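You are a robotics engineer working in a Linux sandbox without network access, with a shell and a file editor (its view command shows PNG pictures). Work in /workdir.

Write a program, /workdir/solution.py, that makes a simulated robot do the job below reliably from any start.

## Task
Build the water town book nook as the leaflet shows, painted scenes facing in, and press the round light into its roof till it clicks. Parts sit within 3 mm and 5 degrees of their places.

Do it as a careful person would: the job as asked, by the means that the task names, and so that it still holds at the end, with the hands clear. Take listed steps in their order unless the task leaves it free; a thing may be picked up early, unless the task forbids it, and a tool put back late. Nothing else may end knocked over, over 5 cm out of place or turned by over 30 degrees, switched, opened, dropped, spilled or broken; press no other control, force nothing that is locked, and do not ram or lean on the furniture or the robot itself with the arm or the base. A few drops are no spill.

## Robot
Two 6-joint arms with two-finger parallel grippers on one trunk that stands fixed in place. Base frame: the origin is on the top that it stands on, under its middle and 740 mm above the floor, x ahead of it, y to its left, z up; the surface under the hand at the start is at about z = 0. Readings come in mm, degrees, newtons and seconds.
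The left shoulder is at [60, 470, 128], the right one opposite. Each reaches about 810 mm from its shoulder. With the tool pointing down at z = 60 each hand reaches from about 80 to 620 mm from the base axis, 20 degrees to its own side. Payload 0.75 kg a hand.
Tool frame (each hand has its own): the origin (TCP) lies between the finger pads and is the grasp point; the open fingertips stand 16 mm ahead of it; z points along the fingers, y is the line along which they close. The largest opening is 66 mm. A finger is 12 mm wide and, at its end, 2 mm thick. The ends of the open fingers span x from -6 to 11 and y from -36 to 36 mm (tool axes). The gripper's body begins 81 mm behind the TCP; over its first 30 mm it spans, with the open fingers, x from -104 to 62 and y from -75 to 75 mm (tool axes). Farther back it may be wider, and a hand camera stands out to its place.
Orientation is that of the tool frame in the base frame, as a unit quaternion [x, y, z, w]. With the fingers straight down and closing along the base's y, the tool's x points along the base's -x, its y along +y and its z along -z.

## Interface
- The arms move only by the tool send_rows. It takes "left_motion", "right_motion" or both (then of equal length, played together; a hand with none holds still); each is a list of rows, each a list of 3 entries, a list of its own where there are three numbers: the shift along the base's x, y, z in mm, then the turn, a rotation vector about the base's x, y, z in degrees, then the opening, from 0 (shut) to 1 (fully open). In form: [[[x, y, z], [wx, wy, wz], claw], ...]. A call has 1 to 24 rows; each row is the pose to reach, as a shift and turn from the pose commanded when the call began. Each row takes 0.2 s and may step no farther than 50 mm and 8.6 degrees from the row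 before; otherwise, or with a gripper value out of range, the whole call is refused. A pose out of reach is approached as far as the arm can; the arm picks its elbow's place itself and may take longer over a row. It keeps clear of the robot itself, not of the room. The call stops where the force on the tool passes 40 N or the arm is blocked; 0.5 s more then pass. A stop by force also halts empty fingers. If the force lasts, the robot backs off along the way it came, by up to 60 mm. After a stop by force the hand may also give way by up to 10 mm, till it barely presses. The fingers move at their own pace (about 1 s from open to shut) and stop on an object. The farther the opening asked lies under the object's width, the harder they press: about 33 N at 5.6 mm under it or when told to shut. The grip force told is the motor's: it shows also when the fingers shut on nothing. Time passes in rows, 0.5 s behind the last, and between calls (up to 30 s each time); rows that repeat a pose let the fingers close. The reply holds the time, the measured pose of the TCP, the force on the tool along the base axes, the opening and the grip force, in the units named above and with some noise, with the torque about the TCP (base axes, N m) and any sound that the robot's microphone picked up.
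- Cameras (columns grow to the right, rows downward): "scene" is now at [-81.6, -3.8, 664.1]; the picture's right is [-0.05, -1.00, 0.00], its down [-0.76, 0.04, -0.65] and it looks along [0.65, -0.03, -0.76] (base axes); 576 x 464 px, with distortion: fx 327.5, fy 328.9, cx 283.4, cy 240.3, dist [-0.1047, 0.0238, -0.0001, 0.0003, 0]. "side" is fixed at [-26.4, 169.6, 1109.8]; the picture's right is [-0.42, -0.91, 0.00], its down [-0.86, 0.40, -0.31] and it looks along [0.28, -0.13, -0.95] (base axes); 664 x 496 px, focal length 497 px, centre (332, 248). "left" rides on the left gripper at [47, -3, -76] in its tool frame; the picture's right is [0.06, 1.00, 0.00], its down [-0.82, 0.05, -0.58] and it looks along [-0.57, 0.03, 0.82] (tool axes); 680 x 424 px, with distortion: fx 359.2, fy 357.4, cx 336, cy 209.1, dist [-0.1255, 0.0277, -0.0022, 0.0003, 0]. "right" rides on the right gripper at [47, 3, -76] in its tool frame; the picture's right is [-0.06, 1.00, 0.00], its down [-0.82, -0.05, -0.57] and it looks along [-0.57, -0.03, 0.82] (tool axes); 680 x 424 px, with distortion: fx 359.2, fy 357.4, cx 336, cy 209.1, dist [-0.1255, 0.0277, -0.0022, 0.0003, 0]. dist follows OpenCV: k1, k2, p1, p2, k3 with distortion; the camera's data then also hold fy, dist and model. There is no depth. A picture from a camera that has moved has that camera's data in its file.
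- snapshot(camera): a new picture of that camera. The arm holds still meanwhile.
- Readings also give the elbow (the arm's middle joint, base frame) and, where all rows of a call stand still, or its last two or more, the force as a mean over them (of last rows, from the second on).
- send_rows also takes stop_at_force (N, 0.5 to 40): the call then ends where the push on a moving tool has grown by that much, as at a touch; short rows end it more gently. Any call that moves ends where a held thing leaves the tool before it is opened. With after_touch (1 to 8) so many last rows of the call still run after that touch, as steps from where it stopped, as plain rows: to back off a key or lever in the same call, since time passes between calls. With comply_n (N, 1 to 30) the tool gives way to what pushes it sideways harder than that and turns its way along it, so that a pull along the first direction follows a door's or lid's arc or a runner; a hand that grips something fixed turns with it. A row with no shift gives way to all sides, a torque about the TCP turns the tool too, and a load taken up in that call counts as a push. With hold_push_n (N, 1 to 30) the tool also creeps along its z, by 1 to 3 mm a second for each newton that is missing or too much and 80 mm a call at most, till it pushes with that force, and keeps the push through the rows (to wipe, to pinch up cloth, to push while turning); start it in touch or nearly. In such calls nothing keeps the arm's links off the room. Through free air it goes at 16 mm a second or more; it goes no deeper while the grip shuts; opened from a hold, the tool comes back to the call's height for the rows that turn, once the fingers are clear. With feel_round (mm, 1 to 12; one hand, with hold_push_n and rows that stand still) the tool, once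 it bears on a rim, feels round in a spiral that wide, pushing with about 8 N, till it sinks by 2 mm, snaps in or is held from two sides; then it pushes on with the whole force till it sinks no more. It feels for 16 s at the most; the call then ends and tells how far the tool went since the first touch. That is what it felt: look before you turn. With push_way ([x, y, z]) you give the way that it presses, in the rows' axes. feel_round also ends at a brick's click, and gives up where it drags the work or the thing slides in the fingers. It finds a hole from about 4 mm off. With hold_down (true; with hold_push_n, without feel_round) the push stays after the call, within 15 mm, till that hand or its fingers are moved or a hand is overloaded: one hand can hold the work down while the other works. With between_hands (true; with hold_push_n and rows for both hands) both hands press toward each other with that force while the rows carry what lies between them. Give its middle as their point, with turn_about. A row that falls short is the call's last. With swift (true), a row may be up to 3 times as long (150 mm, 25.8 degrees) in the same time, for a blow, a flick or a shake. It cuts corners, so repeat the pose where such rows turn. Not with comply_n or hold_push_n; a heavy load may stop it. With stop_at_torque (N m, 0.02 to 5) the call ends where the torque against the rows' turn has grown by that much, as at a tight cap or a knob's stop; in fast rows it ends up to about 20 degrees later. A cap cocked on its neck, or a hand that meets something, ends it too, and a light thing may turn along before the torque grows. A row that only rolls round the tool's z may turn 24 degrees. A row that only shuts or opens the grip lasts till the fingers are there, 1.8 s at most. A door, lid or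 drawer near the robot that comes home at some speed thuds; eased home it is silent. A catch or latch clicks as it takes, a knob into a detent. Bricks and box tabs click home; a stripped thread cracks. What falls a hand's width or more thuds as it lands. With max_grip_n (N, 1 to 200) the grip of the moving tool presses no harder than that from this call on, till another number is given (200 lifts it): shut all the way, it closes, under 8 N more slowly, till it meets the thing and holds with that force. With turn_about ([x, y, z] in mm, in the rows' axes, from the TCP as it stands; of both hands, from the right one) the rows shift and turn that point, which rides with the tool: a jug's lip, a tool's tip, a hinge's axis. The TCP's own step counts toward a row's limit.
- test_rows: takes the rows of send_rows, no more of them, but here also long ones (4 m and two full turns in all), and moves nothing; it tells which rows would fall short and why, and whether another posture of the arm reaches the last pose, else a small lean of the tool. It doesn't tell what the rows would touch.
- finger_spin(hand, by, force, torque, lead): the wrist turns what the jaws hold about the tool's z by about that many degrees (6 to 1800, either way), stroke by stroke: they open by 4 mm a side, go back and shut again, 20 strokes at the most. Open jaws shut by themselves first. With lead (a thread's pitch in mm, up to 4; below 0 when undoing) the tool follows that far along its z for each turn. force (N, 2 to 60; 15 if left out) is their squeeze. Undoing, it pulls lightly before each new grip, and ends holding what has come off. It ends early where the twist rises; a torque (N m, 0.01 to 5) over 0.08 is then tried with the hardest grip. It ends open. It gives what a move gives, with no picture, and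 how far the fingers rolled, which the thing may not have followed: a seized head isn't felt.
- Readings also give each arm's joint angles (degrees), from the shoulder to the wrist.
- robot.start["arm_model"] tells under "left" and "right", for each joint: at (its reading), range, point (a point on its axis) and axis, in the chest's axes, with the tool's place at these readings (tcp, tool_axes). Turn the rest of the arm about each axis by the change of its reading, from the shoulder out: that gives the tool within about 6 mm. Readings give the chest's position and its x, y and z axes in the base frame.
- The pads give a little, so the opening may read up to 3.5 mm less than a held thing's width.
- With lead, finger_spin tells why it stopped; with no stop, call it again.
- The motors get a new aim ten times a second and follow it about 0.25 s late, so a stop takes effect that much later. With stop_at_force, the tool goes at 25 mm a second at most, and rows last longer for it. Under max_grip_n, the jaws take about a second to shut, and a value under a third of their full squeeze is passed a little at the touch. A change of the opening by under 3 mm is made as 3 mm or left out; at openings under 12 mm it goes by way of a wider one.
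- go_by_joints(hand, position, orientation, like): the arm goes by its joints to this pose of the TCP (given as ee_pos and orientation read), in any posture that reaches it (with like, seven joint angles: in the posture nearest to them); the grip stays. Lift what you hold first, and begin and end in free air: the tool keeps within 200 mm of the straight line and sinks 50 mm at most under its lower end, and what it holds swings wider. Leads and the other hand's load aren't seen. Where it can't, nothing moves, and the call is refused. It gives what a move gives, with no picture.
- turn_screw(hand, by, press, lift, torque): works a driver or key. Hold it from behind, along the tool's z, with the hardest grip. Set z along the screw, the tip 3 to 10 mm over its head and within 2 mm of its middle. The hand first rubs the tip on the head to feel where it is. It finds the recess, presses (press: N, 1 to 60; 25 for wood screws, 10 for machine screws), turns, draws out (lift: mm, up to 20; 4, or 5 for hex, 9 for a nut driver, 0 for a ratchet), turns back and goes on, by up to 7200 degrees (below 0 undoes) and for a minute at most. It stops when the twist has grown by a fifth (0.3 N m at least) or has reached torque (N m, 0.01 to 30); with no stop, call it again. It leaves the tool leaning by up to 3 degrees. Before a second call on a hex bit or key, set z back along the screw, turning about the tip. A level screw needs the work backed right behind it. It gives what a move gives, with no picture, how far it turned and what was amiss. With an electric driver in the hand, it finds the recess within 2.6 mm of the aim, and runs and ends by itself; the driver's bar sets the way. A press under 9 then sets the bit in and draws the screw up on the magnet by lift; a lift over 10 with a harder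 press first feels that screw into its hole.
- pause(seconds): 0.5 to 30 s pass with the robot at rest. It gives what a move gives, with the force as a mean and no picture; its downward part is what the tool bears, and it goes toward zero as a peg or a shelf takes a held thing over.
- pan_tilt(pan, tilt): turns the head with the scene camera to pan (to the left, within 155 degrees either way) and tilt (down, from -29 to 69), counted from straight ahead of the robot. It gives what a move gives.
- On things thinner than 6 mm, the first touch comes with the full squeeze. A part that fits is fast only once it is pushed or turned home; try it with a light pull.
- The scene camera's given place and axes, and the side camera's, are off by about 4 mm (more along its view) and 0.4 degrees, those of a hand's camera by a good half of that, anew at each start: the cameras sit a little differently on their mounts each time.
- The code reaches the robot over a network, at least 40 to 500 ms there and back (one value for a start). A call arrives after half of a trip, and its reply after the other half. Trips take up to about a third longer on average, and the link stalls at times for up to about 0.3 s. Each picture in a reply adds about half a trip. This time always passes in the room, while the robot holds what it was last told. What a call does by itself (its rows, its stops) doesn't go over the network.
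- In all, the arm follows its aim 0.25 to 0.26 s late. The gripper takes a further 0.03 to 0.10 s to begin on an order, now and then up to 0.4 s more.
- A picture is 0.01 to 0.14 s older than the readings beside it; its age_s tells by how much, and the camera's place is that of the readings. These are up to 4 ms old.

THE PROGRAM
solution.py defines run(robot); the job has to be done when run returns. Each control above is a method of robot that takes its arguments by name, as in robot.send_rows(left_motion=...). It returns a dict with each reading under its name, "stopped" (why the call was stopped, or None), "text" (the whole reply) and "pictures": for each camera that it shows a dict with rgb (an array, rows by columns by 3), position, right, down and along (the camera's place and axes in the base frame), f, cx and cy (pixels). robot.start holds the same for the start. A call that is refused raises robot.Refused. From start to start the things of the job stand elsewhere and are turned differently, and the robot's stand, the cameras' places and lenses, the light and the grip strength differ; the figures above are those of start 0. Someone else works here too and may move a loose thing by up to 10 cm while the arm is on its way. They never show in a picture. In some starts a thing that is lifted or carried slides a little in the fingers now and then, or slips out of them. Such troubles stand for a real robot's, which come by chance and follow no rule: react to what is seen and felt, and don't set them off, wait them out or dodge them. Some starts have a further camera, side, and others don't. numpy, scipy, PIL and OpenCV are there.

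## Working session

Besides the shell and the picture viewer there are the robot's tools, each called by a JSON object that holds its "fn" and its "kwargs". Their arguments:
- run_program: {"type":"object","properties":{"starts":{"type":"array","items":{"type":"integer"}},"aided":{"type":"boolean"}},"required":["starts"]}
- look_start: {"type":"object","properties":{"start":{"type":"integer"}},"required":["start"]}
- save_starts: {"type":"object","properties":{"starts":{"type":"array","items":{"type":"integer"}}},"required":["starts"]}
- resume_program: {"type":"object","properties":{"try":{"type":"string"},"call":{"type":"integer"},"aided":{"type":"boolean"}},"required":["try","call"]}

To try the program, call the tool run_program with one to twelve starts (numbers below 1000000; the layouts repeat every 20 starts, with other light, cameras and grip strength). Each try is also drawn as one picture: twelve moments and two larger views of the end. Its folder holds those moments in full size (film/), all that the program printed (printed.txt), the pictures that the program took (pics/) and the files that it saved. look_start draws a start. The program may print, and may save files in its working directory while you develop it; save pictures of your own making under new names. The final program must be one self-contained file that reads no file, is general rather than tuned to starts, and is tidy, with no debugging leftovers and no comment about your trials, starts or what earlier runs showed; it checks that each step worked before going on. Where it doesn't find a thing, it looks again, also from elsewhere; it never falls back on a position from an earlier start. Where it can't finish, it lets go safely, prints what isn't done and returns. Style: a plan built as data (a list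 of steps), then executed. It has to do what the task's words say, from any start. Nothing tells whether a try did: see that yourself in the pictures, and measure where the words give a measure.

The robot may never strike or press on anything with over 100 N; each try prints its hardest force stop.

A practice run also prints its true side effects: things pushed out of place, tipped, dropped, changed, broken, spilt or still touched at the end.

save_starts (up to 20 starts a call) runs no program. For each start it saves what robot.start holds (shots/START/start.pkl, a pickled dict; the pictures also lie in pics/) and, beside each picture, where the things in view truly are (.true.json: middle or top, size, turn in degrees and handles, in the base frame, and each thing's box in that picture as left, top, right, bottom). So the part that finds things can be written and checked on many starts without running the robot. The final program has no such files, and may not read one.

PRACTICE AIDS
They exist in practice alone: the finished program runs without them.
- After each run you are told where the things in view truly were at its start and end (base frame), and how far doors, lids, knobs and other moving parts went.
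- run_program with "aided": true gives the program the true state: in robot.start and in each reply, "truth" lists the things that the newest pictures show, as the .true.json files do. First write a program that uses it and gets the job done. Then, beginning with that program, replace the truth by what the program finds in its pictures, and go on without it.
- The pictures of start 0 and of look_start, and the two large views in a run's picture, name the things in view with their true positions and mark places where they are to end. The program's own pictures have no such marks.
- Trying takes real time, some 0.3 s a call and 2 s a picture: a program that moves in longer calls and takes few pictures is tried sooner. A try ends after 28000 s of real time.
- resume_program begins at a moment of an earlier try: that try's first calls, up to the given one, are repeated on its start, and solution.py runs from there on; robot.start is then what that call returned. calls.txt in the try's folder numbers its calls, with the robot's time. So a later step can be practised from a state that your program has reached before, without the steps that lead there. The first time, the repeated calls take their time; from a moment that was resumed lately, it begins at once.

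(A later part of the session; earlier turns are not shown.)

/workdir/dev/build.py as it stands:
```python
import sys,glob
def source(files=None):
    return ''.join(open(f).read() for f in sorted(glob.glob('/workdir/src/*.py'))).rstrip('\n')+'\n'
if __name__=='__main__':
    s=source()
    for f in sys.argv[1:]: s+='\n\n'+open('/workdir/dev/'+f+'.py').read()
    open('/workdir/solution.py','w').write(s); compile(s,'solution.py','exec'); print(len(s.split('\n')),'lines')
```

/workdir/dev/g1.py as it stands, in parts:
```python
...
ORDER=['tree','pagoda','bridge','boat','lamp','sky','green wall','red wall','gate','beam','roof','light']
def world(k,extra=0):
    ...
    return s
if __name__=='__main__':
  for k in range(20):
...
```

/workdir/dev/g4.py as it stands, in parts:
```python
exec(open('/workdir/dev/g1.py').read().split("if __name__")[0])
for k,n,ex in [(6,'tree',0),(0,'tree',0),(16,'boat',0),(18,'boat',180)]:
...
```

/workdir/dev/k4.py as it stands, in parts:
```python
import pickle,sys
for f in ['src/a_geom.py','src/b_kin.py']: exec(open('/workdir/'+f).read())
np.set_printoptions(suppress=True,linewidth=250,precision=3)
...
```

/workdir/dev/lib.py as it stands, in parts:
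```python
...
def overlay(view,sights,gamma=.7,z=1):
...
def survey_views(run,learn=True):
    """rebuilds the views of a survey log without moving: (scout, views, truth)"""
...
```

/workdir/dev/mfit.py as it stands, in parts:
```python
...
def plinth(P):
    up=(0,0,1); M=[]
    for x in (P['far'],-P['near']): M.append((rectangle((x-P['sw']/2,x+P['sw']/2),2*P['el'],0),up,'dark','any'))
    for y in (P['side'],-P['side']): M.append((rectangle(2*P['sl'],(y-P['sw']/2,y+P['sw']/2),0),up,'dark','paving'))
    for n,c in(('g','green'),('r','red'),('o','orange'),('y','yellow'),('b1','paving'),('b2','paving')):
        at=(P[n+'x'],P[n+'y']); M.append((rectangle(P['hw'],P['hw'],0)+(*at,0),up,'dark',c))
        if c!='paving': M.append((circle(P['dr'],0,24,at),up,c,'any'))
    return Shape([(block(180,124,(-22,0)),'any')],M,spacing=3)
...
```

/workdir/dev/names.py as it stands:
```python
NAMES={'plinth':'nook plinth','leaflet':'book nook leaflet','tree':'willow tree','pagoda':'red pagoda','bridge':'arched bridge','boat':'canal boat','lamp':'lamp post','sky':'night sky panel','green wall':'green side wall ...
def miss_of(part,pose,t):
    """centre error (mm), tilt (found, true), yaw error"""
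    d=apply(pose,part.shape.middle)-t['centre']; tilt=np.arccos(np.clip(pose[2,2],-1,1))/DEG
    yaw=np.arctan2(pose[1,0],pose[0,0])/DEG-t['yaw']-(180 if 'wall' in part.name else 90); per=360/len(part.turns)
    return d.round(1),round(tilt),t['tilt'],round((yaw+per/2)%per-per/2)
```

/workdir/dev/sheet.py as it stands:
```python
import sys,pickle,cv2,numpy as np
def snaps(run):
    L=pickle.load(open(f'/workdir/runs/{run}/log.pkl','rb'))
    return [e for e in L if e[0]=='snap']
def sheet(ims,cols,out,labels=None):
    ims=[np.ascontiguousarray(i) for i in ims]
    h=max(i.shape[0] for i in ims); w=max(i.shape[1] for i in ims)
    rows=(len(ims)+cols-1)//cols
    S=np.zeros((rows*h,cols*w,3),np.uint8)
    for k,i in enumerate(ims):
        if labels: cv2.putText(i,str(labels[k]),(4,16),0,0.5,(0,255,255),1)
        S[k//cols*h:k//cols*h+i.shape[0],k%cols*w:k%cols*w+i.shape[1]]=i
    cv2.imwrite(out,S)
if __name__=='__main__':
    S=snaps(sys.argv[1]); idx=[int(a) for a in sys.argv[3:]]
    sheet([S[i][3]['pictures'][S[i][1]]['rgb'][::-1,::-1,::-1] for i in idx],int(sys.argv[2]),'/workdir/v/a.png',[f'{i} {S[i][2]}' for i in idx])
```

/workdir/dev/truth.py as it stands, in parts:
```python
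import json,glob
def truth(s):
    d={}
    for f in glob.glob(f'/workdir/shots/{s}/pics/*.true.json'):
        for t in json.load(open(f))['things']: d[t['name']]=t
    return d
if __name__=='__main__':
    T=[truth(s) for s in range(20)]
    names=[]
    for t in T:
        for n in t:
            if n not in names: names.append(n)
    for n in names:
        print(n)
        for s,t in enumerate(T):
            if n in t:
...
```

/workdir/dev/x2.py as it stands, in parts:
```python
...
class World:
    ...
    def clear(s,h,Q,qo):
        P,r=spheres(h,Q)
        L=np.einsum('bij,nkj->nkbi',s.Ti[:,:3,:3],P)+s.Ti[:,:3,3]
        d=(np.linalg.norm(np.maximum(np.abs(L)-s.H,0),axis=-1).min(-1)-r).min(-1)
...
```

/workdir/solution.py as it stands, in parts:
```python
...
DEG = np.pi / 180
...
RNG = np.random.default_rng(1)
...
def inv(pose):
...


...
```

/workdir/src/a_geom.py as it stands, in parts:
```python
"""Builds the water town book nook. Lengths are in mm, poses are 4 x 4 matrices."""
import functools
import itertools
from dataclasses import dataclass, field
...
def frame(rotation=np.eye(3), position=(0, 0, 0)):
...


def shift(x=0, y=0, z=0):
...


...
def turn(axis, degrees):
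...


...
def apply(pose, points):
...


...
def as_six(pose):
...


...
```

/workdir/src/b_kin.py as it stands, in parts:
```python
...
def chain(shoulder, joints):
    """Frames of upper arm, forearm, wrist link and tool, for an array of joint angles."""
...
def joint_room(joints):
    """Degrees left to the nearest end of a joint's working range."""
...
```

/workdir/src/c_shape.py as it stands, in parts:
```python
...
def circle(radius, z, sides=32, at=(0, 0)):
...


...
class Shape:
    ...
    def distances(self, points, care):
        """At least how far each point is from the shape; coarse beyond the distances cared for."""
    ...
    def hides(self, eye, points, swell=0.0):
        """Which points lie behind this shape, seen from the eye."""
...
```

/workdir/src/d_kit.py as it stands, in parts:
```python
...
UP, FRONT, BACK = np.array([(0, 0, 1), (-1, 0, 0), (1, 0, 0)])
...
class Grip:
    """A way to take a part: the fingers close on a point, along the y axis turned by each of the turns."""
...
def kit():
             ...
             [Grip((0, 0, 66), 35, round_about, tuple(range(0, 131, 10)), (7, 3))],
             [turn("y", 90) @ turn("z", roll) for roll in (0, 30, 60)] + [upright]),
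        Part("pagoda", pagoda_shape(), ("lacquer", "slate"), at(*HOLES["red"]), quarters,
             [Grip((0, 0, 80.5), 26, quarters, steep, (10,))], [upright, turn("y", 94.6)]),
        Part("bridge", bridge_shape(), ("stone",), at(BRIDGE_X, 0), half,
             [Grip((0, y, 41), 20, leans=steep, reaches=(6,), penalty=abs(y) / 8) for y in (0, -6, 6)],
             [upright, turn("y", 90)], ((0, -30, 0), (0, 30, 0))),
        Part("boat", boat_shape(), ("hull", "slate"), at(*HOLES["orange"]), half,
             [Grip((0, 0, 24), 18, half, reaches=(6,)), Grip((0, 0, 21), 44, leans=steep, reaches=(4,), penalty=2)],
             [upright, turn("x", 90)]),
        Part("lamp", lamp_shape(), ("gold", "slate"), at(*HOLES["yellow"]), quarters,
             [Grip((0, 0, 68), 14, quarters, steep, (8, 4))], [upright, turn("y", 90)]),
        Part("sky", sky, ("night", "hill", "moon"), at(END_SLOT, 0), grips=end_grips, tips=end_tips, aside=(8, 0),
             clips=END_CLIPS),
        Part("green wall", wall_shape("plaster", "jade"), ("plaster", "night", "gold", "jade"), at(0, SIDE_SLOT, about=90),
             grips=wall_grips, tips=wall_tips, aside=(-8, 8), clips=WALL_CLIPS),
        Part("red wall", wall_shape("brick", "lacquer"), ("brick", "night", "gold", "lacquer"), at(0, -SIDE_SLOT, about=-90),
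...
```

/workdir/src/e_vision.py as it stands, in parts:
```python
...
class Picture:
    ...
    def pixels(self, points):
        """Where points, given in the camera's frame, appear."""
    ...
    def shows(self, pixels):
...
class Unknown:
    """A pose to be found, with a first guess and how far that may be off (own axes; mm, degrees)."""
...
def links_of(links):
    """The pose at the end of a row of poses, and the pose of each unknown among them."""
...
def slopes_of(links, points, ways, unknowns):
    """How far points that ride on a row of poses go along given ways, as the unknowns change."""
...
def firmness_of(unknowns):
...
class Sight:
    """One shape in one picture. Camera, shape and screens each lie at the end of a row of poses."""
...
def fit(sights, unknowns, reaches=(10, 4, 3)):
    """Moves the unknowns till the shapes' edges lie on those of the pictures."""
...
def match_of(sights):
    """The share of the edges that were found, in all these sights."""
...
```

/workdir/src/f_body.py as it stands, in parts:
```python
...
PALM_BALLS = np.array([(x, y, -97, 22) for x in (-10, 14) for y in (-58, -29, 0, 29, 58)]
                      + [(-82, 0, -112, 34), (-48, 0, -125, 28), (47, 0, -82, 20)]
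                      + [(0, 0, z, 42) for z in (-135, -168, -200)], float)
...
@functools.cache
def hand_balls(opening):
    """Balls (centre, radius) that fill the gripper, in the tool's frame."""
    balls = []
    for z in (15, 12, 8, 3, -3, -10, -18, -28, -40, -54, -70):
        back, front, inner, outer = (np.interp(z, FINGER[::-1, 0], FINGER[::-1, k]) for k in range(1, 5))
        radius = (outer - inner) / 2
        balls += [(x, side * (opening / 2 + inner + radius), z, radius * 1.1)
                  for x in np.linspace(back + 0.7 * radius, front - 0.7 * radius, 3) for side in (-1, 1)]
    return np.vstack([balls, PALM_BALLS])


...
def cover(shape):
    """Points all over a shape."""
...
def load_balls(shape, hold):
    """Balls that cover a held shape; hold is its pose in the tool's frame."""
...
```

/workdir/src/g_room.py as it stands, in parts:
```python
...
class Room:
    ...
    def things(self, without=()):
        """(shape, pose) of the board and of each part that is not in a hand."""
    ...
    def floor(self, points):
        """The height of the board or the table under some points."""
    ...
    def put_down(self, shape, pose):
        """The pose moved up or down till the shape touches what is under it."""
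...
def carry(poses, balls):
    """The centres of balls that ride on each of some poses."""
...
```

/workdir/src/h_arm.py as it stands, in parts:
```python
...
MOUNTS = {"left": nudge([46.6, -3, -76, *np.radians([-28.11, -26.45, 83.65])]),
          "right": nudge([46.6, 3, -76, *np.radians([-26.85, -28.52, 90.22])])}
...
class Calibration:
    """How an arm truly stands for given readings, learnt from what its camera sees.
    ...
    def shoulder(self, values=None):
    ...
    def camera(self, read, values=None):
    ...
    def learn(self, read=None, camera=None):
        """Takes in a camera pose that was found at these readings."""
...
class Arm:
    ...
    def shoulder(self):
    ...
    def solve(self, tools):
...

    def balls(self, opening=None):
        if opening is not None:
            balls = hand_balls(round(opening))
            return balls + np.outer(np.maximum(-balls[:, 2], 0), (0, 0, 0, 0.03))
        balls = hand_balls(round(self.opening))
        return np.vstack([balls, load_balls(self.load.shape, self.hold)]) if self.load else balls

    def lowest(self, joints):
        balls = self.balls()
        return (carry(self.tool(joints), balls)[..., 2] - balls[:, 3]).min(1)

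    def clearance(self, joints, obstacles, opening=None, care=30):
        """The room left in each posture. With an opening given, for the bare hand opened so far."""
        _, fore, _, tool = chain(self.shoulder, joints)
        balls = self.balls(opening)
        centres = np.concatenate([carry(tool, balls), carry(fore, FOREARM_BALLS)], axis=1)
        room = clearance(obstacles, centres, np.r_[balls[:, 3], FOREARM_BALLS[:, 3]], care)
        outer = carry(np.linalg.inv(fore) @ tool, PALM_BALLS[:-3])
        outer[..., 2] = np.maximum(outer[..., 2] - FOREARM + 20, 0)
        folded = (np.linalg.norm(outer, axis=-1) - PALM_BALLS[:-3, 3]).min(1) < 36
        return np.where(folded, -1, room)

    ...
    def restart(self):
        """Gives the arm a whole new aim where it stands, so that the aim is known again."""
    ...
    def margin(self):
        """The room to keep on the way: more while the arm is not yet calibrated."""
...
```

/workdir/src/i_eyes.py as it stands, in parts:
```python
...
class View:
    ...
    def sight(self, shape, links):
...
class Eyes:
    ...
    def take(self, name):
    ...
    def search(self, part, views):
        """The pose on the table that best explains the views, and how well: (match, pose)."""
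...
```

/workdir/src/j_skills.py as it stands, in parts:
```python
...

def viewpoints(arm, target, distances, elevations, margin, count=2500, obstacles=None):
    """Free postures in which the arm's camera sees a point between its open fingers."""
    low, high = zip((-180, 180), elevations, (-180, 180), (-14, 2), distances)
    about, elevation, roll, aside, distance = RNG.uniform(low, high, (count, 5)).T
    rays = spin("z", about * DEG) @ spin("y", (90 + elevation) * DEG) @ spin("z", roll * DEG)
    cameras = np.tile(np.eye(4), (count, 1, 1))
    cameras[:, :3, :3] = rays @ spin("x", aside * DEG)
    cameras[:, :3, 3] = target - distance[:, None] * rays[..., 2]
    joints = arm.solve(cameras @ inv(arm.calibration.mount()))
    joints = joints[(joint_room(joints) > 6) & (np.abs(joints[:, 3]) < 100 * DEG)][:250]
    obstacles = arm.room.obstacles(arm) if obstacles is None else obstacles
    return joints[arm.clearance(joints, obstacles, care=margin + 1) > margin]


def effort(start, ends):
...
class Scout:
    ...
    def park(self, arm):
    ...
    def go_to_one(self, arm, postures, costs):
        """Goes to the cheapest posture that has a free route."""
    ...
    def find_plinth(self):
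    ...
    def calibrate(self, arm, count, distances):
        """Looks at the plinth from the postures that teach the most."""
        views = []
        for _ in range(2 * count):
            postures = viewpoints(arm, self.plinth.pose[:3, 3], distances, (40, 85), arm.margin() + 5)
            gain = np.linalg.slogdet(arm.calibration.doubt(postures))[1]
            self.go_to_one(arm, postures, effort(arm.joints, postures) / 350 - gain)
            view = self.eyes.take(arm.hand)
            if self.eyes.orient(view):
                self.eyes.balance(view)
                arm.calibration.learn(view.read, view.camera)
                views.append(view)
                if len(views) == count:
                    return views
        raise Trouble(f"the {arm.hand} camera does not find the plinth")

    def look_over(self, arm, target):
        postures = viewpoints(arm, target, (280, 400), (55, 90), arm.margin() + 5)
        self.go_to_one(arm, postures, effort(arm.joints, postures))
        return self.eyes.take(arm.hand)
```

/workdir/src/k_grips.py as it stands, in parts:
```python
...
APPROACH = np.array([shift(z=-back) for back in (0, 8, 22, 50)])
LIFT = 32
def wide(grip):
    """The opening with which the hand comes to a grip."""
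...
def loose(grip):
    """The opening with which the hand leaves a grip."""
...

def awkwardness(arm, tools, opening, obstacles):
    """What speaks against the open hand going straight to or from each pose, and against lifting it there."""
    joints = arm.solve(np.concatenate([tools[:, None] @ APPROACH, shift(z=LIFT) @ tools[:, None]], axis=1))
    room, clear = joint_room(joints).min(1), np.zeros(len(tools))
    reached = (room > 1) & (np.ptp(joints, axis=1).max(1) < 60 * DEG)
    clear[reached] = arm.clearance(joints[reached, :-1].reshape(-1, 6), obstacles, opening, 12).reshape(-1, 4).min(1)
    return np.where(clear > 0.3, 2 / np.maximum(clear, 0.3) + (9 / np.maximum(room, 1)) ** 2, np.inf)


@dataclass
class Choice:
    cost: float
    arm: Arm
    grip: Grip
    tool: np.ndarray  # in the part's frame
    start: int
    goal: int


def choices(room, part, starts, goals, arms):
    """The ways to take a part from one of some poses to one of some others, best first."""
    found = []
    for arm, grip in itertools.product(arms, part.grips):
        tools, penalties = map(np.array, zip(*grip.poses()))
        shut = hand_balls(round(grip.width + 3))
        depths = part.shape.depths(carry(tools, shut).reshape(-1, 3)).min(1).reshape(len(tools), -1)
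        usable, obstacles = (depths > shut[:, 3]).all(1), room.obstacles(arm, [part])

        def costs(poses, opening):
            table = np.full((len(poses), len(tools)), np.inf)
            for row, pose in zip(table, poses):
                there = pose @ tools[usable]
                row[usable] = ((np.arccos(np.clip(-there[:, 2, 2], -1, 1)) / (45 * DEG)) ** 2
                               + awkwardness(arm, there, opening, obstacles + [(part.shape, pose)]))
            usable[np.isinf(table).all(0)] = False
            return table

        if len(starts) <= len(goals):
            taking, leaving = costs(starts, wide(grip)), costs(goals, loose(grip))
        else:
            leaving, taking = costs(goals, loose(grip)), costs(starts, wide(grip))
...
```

```bash
cd /workdir && python - <<'E'
p='src/f_body.py'; s=open(p).read()
s=s.replace('''def hand_balls(opening):
    """Balls (centre, radius) that fill the gripper, in the tool's frame."""''','''def finger_balls(opening):
    """Balls (centre, radius) that fill the fingers, in the tool's frame."""''')
s=s.replace("    return np.vstack([balls, PALM_BALLS])\n","    return np.array(balls)\n")
open(p,'w').write(s)
p='src/h_arm.py'; s=open(p).read()
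a=s.index('    def balls(self'); b=s.index('    def lowest')
s=s[:a]+'''    def balls(self):
        load = [load_balls(self.load.shape, self.hold)] if self.load else []
        return np.vstack([PALM_BALLS, finger_balls(round(self.opening))] + load)

'''+s[b:]
s=s.replace('''    def clearance(self, joints, obstacles, opening=None, care=30):
        """The room left in each posture. With an opening given, for the bare hand opened so far."""
        _, fore, _, tool = chain(self.shoulder, joints)
        balls = self.balls(opening)
''','''    def clearance(self, joints, obstacles, care, balls=None):
        """The room left in each posture, for the forearm and the whole hand or some of its balls."""
        _, fore, _, tool = chain(self.shoulder, joints)
        balls = self.balls() if balls is None else balls
''')
open(p,'w').write(s)
p='src/k_grips.py'; s=open(p).read()
s=s[:s.index('def awkwardness')]+'''def awkwardness(arm, tools, opening, obstacles):
    """What speaks against the open hand going straight to or from each pose, and against lifting it there."""
    costs, fingers = np.full(len(tools), np.inf), finger_balls(round(opening))
    index = np.flatnonzero((tools[:, 2, 2] < -0.15) & (np.abs(tools[:, 2, 1]) < 0.55))
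    ways = np.concatenate([tools[index, None] @ APPROACH, shift(z=LIFT) @ tools[index, None]], axis=1)
    joints = arm.solve(ways)
    room = joint_room(joints).min(1)
    keep = (room > 1) & (np.ptp(joints, axis=1).max(1) < 60 * DEG)
    index, ways, joints, room = index[keep], ways[keep, :-1].reshape(-1, 4, 4), joints[keep, :-1], room[keep]
    by_fingers, by_palm = (np.maximum(clear.reshape(-1, len(APPROACH)).min(1), 1e-9) for clear in (
        clearance(obstacles, carry(ways, fingers), fingers[:, 3], 8),
        arm.clearance(joints.reshape(-1, 6), obstacles, 20, PALM_BALLS)))
    costs[index] = (2 / by_fingers + 6 / by_palm + (9 / room) ** 2
                    + (np.arccos(np.clip(-tools[index, 2, 2], -1, 1)) / (50 * DEG)) ** 2)
    return np.where(costs < 12, costs, np.inf)


def free_spots(room, part, count=60):
    """Poses on clear and level ground in which a part can be left: lying as it does, or upright if it is squat."""
    rests = [frame(part.pose[:3, :3])] * bool(abs(part.pose[2, 2]) < 0.5) + [np.eye(4)] * bool(part.shape.half[2] < 30)
    points, spots = cover(part.shape), []
    for (x, y, about), rest in zip(RNG.uniform((150, -330, -180), (520, 420, 180), (1500, 3)), itertools.cycle(rests)):
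        pose = room.put_down(part.shape, shift(x, y) @ turn("z", about) @ rest @ shift(*-part.shape.middle))
        around = apply(pose, points)
        level = np.ptp(room.floor(around[:, None] + circle(15, 0, 4))) == 0
        if level and all(shape.distances(apply(inv(place), around + 12 * UP), 30).min()
                         > (10 if shape is room.board else 28) for shape, place in room.things([part])):
            spots.append(pose)
            if len(spots) == count:
                break
    return spots


@dataclass
class Move:
    """One way of carrying a part: to where it belongs, or to where it can be taken better."""
    cost: float
    arm: Arm
    grip: Grip
    tool: np.ndarray  # in the part's frame
    target: np.ndarray  # of the part
    final: bool


def best_move(room, part, goals, arms, spots=(), haste=0.0):
    """The first of the moves that bring a part to one of its goals most easily, maybe by way of spots; or None."""
    poses, options = [part.pose, *goals, *spots], []
    final = (0 < np.arange(len(poses))) & (np.arange(len(poses)) <= len(goals))
    for arm, grip in itertools.product(arms, part.grips):
        tools, penalties = map(np.array, zip(*grip.poses()))
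        shut, obstacles = finger_balls(round(grip.width + 3)), room.obstacles(arm, [part])
        depths = part.shape.depths(carry(tools, shut).reshape(-1, 3)).min(1).reshape(len(tools), -1)
        table = np.array([awkwardness(arm, pose @ tools, loose(grip) if last else wide(grip),
                                      obstacles + [(part.shape, pose)]) for pose, last in zip(poses, final)])
        table += np.where((depths > shut[:, 3]).all(1), penalties / 2, np.inf)
        table[0] += haste * np.nan_to_num(effort(arm.joints, arm.solve(part.pose @ tools @ APPROACH[-1])))
        options += [(arm, grip, tool, costs) for tool, costs in zip(tools, table.T) if np.isfinite(costs).sum() > 1]
    if not options:
        return None
    table, places = np.array([option[3] for option in options]), np.array(poses)[:, :3, 3]
    steps = np.array([(table + table[:, [k]]).min(0) for k in range(len(poses))])
    steps += np.linalg.norm(places[:, None] - places, axis=-1) / 400
    steps[final] = np.inf
    weights = np.where(final, 1, 0.4)
    onward = dijkstra((weights * steps + ~final).T, indices=np.flatnonzero(final), min_only=True)
    totals = (weights * steps[0] + ~final + onward)[1:]
    if np.isinf(totals.min()):
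        return None
    target = 1 + totals.argmin()
    arm, grip, tool, _ = options[(table[:, 0] + table[:, target]).argmin()]
    return Move(totals.min(), arm, grip, tool, poses[target], final[target])
'''
open(p,'w').write(s)
p='src/d_kit.py'; s=open(p).read()
s=s.replace("Grip((0, 0, 21), 44, leans=steep, reaches=(4,), penalty=2)","Grip((0, 0, 19), 44, leans=tuple(range(0, 91, 5)), reaches=(4, 2))")
open(p,'w').write(s)
E
cat > dev/g3.py <<'E'
exec(open('/workdir/dev/g1.py').read().split("if __name__")[0])
cases=[(k,'tree',0) for k in range(20)]+[(16,'boat',0),(16,'boat',180),(18,'boat',0),(18,'boat',180)]
for k,n,ex in cases[int(sys.argv[1])::2]:
    s=world(k,ex); t=time.time()
    for m in ORDER[:ORDER.index(n)]: s.room.parts[m].pose=s.plinth.pose@s.room.parts[m].place
    p=s.room.parts[n]; goals=[s.plinth.pose@p.place@turn('z',a) for a in p.turns]
    C=best_move(s.room,p,goals,s.arms); d=best_move(s.room,p,goals,s.arms,free_spots(s.room,p))
    print(k,n,round(C.cost,1) if C else None,(round(float(d.cost),1),d.arm.hand,bool(d.final),d.target[:3,3].round(),d.target[:3,2]) if d else None,round(time.time()-t,1))
E
export OMP_NUM_THREADS=1 OPENBLAS_NUM_THREADS=1; python dev/g3.py 0 > /tmp/a & python dev/g3.py 1 > /tmp/b; wait; cat /tmp/a /tmp/b | sort -n
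```

```text
0 tree None (6.2, 'right', False, array([450., -49.,  28.]), array([ 0.36, -0.93, -0.02])) 5.3
1 tree 6.8 (6.0, 'left', False, array([346., 227.,  28.]), array([-0.99, -0.11, -0.02])) 5.2
2 tree None (8.5, 'right', False, array([ 302., -131.,   28.]), array([ 0.45, -0.89, -0.02])) 5.4
3 tree 6.8 (5.6, 'left', False, array([384., 255.,  28.]), array([-0.98, -0.22, -0.02])) 5.9
4 tree 5.2 (5.2, 'left', True, array([367.,  91.,  17.]), array([0., 0., 1.])) 5.0
5 tree 7.7 (6.3, 'left', False, array([281., 321.,  28.]), array([-0.51, -0.86, -0.02])) 5.2
6 tree None (6.3, 'left', False, array([348., 218.,  28.]), array([-0.98,  0.18, -0.02])) 4.7
7 tree None (6.0, 'left', False, array([149.,  65.,  19.]), array([ 0.24,  0.97, -0.02])) 4.8
8 tree None (6.1, 'left', False, array([188., 104.,  19.]), array([-0.78,  0.63, -0.02])) 4.9
9 tree 4.7 (4.7, 'left', True, array([367., -59.,  17.]), array([0., 0., 1.])) 3.8
10 tree None (5.5, 'left', False, array([349., 243.,  28.]), array([-0.97, -0.26, -0.02])) 4.9
11 tree None None 4.7
12 tree 7.0 (5.9, 'left', False, array([382.,  71.,  28.]), array([-0.06,  1.  , -0.02])) 4.9
13 tree None (5.7, 'left', False, array([375., 209.,  28.]), array([-1.  ,  0.08, -0.02])) 4.5
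14 tree 5.0 (5.0, 'right', True, array([367.,  -9.,  17.]), array([0., 0., 1.])) 5.1
15 tree None (6.6, 'left', False, array([388., 198.,  28.]), array([-0.27, -0.96, -0.02])) 5.1
16 boat None (6.2, 'left', False, array([172., 149.,   0.]), array([0., 0., 1.])) 1.9
16 boat None (7.0, 'left', False, array([186.,  99.,   9.]), array([-0.66,  0.75,  0.  ])) 1.8
16 tree None (5.8, 'left', False, array([408., 356.,  28.]), array([-0.88, -0.47, -0.02])) 5.7
17 tree 4.9 (4.9, 'left', True, array([367.,  -9.,  17.]), array([0., 0., 1.])) 5.6
18 boat None (7.3, 'left', False, array([241., 260.,   9.]), array([0., 0., 1.])) 2.1
18 boat None None 2.2
18 tree 7.2 (6.4, 'left', False, array([319., 214.,  28.]), array([-0.95,  0.31, -0.02])) 5.7
19 tree 4.4 (4.4, 'left', True, array([367.,  -9.,  17.]), array([0., 0., 1.])) 5.7
```

```bash
cd /workdir && cat > dev/f2.py <<'E'
exec(open('/workdir/dev/lib.py').read())
ims=[]
for run in sys.argv[1:]:
    s,V,T=survey_views(run)
    for arm in s.arms:
        views=[v for v in V if v.arm is arm][:6]; c=arm.calibration
        mount=Unknown(MOUNTS[arm.hand],(2,2,2.5),0.3)
        S=[Sight(v.picture,[mount],v.fingers,[]) for v in views]
        fit(S,[mount],(24,12,5,3)); d=as_six(inv(mount.guess)@mount.pose)
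        print(run,arm.hand[0],round(match_of(S),2),'fingers',d[:3],d[3:]/DEG,np.sqrt(np.diag(mount.spread))[:3],'| calib',c.values[9:12],c.values[12:15]/DEG,np.sqrt(np.diag(c.spread))[9:12])
        ims.append(overlay(views[0],S[:1])[::1,::1])
sheet(ims[:4],2,'/workdir/v/a.png')
E
export OMP_NUM_THREADS=1 OPENBLAS_NUM_THREADS=1; python dev/f2.py 007_start{0,1,2,3,4,5}
```

```text
007_start0 l 0.86 fingers [ 0.62 -0.05  2.59] [ 0.09 -0.23  0.  ] [0.07 0.05 0.04] | calib [ 0.27 -0.28  1.48] [ 0.03 -0.16 -0.06] [0.5  0.5  0.89]
007_start0 r 0.88 fingers [-0.37 -0.78  0.67] [0.08 0.02 0.09] [0.07 0.05 0.04] | calib [-0.37 -1.12  0.17] [ 0.02 -0.05 -0.03] [0.53 0.54 0.82]
007_start1 l 0.94 fingers [-0.87 -2.09  2.41] [-0.01 -0.19 -0.09] [0.07 0.05 0.04] | calib [-1.13 -2.03  1.36] [-0.1  -0.12  0.  ] [0.52 0.52 0.82]
007_start1 r 0.83 fingers [0.09 0.79 3.  ] [-0.16  0.05  0.07] [0.06 0.05 0.04] | calib [0.02 0.54 2.71] [-0.1   0.08  0.08] [0.48 0.51 1.  ]
007_start2 l 0.93 fingers [-0.38 -2.75  6.99] [0.04 0.18 0.12] [0.07 0.05 0.04] | calib [-0.18 -2.38  4.49] [0.   0.21 0.13] [0.48 0.49 0.84]
007_start2 r 0.92 fingers [-0.15 -2.61 -2.16] [0.26 0.16 0.31] [0.08 0.05 0.04] | calib [ 0.34 -3.04 -1.45] [0.   0.19 0.07] [0.49 0.54 0.97]
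007_start3 l 0.84 fingers [2.16 0.02 1.7 ] [ 0.02  0.33 -0.31] [0.07 0.05 0.04] | calib [ 1.93  0.63 -0.5 ] [0.   0.22 0.11] [0.53 0.53 0.84]
007_start3 r 0.86 fingers [ 0.43  0.05 -1.2 ] [0.03 0.09 0.15] [0.07 0.05 0.04] | calib [ 1.19  0.12 -2.01] [-0.1  -0.07 -0.1 ] [0.49 0.54 0.98]
007_start4 l 0.83 fingers [ 0.11 -0.19 -4.18] [ 0.21 -0.04 -0.24] [0.08 0.05 0.05] | calib [ 0.27 -0.79 -3.58] [ 0.03 -0.04 -0.  ] [0.48 0.51 1.  ]
007_start4 r 0.9 fingers [ 0.21 -0.11  1.64] [-0.08  0.4  -0.05] [0.07 0.05 0.04] | calib [ 1.16 -0.07  0.93] [-0.09  0.16  0.07] [0.49 0.5  0.98]
007_start5 l 0.91 fingers [ 0.76 -1.85 -2.67] [ 0.26  0.04 -0.13] [0.08 0.05 0.05] | calib [ 0.7  -2.17 -3.09] [0.02 0.07 0.08] [0.55 0.54 0.84]
007_start5 r 0.86 fingers [-2.34 -0.64  0.56] [ 0.1   0.18 -0.2 ] [0.07 0.05 0.04] | calib [-2.01 -1.08  0.53] [0.01 0.13 0.06] [0.52 0.5  0.68]
```

```bash
cd /workdir && python - <<'E'
p='src/j_skills.py'; s=open(p).read()
s=s.replace('''                if len(views) == count:
                    return views
''','''                if len(views) == count:
                    self.find_fingers(arm, views)
                    return views
''')
s=s[:s.index('    def look_over')]+'''    def find_fingers(self, arm, views):
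        """Learns from the fingers in its own pictures how the camera sits on the hand."""
        mount = Unknown(MOUNTS[arm.hand], (2, 2, 3), 0.3)
        sights = [Sight(view.picture, [mount], view.fingers, []) for view in views]
        fit(sights, [mount], (24, 12, 5, 3))
        if match_of(sights) > 0.55:
            arm.calibration.mount_seen = (as_six(inv(mount.guess) @ mount.pose),
                                          np.linalg.inv(mount.spread + Calibration.NOISE / 2))
            arm.calibration.learn()

    def in_sight(self, eye, points):
        """Which points no known thing hides from the eye."""
        hidden = [shape.hides(inv(pose)[:3, :3] @ eye + inv(pose)[:3, 3], apply(inv(pose), points))
                  for shape, pose in self.room.things() if shape is not self.room.board]
        return ~np.any(hidden, axis=0)

    def look_over(self, arm, target, earlier=()):
        """A view of the table around a point, from another side than the earlier ones."""
        postures = viewpoints(arm, target, (230, 400), (50, 90), arm.margin() + 5)
        eyes = (arm.tool(postures) @ arm.calibration.mount())[:, :3, 3]
        costs = effort(arm.joints, postures) / 500
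        for view in earlier:
            costs += 2 * np.exp(-((eyes - view.camera.pose[:3, 3]) ** 2).sum(1) / 150**2)
        costs += [4 * np.mean(~self.in_sight(eye, target + circle(25, 20, 6))) for eye in eyes]
        self.go_to_one(arm, postures, costs)
        return self.eyes.take(arm.hand)

    def least_seen(self, views):
        """The point near the board that the views show worst."""
        points = apply(self.plinth.pose, RNG.uniform((-210, -480, -10), (290, 480, -10), (600, 3)))
        leaflet, seen = self.room.parts["leaflet"], np.zeros(len(points))
        for view in views:
            eye = view.camera.pose[:3, 3]
            seen += (view.picture.shows(view.pixels(points)) * self.in_sight(eye, points)
                     / np.linalg.norm(points - eye, axis=1) ** 2)
        if leaflet.pose is not None:
            seen[leaflet.shape.distances(apply(inv(leaflet.pose), points), 60) < 50] = np.inf
        return points[seen.argmin()]

    def find(self, parts, views, rounds=6):
        """Finds parts on the table, and takes more views while some are missing."""
        for attempt in range(rounds + 1):
            leads = []
            for part in parts:
                if part.pose is None:
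                    match, pose = self.eyes.search(part, views)
                    if match > part.sure:
                        part.pose = pose
                    else:
                        leads.append(apply(pose, part.shape.middle) * (1, 1, 0))
            if not leads or attempt == rounds:
                return
            for target in (leads[attempt % len(leads)], self.least_seen(views)):
                arm = min(self.arms, key=lambda arm: np.linalg.norm(arm.shoulder - target))
                with contextlib.suppress(Trouble):
                    self.park(arm.other)
                    views.append(self.look_over(arm, target, views))

    def survey(self):
        """Calibrates both arms and finds all the parts."""
        for arm in self.arms:
            arm.restart()
            self.park(arm)
        views = [self.find_plinth()]
        for arm in self.arms:
            views += self.calibrate(arm, 5, (260, 400))
            for x, y in ((520, 200), (220, 200), (300, 420), (540, 420)):
                with contextlib.suppress(Trouble):
                    views.append(self.look_over(arm, np.array([x, y * np.sign(arm.shoulder[1]), 0])))
            self.park(arm)
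        self.find([self.room.parts[name] for name in LARGE_FIRST], views)
'''
s=s.replace('''def viewpoints(''','''LARGE_FIRST = ("sky", "green wall", "red wall", "gate", "roof", "leaflet",
               "tree", "pagoda", "bridge", "beam", "light", "lamp", "boat")


def viewpoints(''').replace('''* DEG}


LARGE_FIRST''','''* DEG}
LARGE_FIRST''')
open(p,'w').write(s)
p='src/a_geom.py'; s=open(p).read()
s=s.replace("import functools\n","import contextlib\nimport functools\n")
open(p,'w').write(s)

open('src/l_builder.py','w').write('''

# ------------------------------------------------------------------ taking and placing

class Study:
    """A part and what it goes onto, fitted together to the views of both hands."""

    def __init__(self, part, links, loose, seats, views):
        self.part, self.links = part, links
        self.seats = {seat: Unknown(seat.pose, *SEAT_DOUBT[seat.name == "plinth"]) for seat in seats}
        self.unknowns, self.sights = [loose, *self.seats.values()], []
        for view in views:
            self.add(view)

    def sights_in(self, view):
        plinth = view.room.plinth
        fixed = [] if plinth in self.seats else [view.sight(plinth.shape, [plinth.pose])]
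        return ([view.sight(self.part.shape, self.links)] + fixed
                + [view.sight(seat.shape, [unknown]) for seat, unknown in self.seats.items()])

    def add(self, view):
        self.unknowns.append(view.camera)
        self.sights += self.sights_in(view)

    @property
    def pose(self):
        return links_of(self.links)[0]

    def fit(self, reaches=(8, 4, 3)):
        """Tells how well the part and how well its seats were found."""
        fit(self.sights, self.unknowns, reaches)
        return [match_of([sight for sight in self.sights if (sight.shape is self.part.shape) == own])
                for own in (True, False)]

    def doubts(self, views):
        """How far the part's tips would be in doubt, with each of these views added."""
        tips = np.repeat(apply(self.pose, self.part.tips), 3, axis=0)
        ways = np.tile(np.diag([1, 1, 0.5]), (len(self.part.tips), 1))
        slopes = slopes_of(self.links, tips, ways, self.unknowns)
        slopes -= np.mean([slopes_of([seat], tips, ways, self.unknowns) for seat in self.seats.values()], axis=0)
        known, doubts = firmness_of(self.unknowns) + sum(sight.firmness(self.unknowns) for sight in self.sights), []
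        for view in views:
            firmness = (block_diag(known, firmness_of([view.camera]))
                        + sum(sight.firmness(self.unknowns + [view.camera]) for sight in self.sights_in(view)))
            doubts.append(np.trace(slopes @ np.linalg.inv(firmness)[:-6, :-6] @ slopes.T) / len(self.part.tips))
        return np.sqrt(doubts)

    def carried(self, goal):
        """A pose in the nook, shifted as far as the seats stand off their places there."""
        plinth = self.sights and next(iter(self.seats)).plinth.pose
        point = apply(goal, self.part.tips).mean(0)
        places = [apply(unknown.pose @ inv(plinth @ seat.place), point) for seat, unknown in self.seats.items()]
        return shift(*np.mean(places, axis=0) - point) @ goal
''')
E
```

```text
(no output)
```

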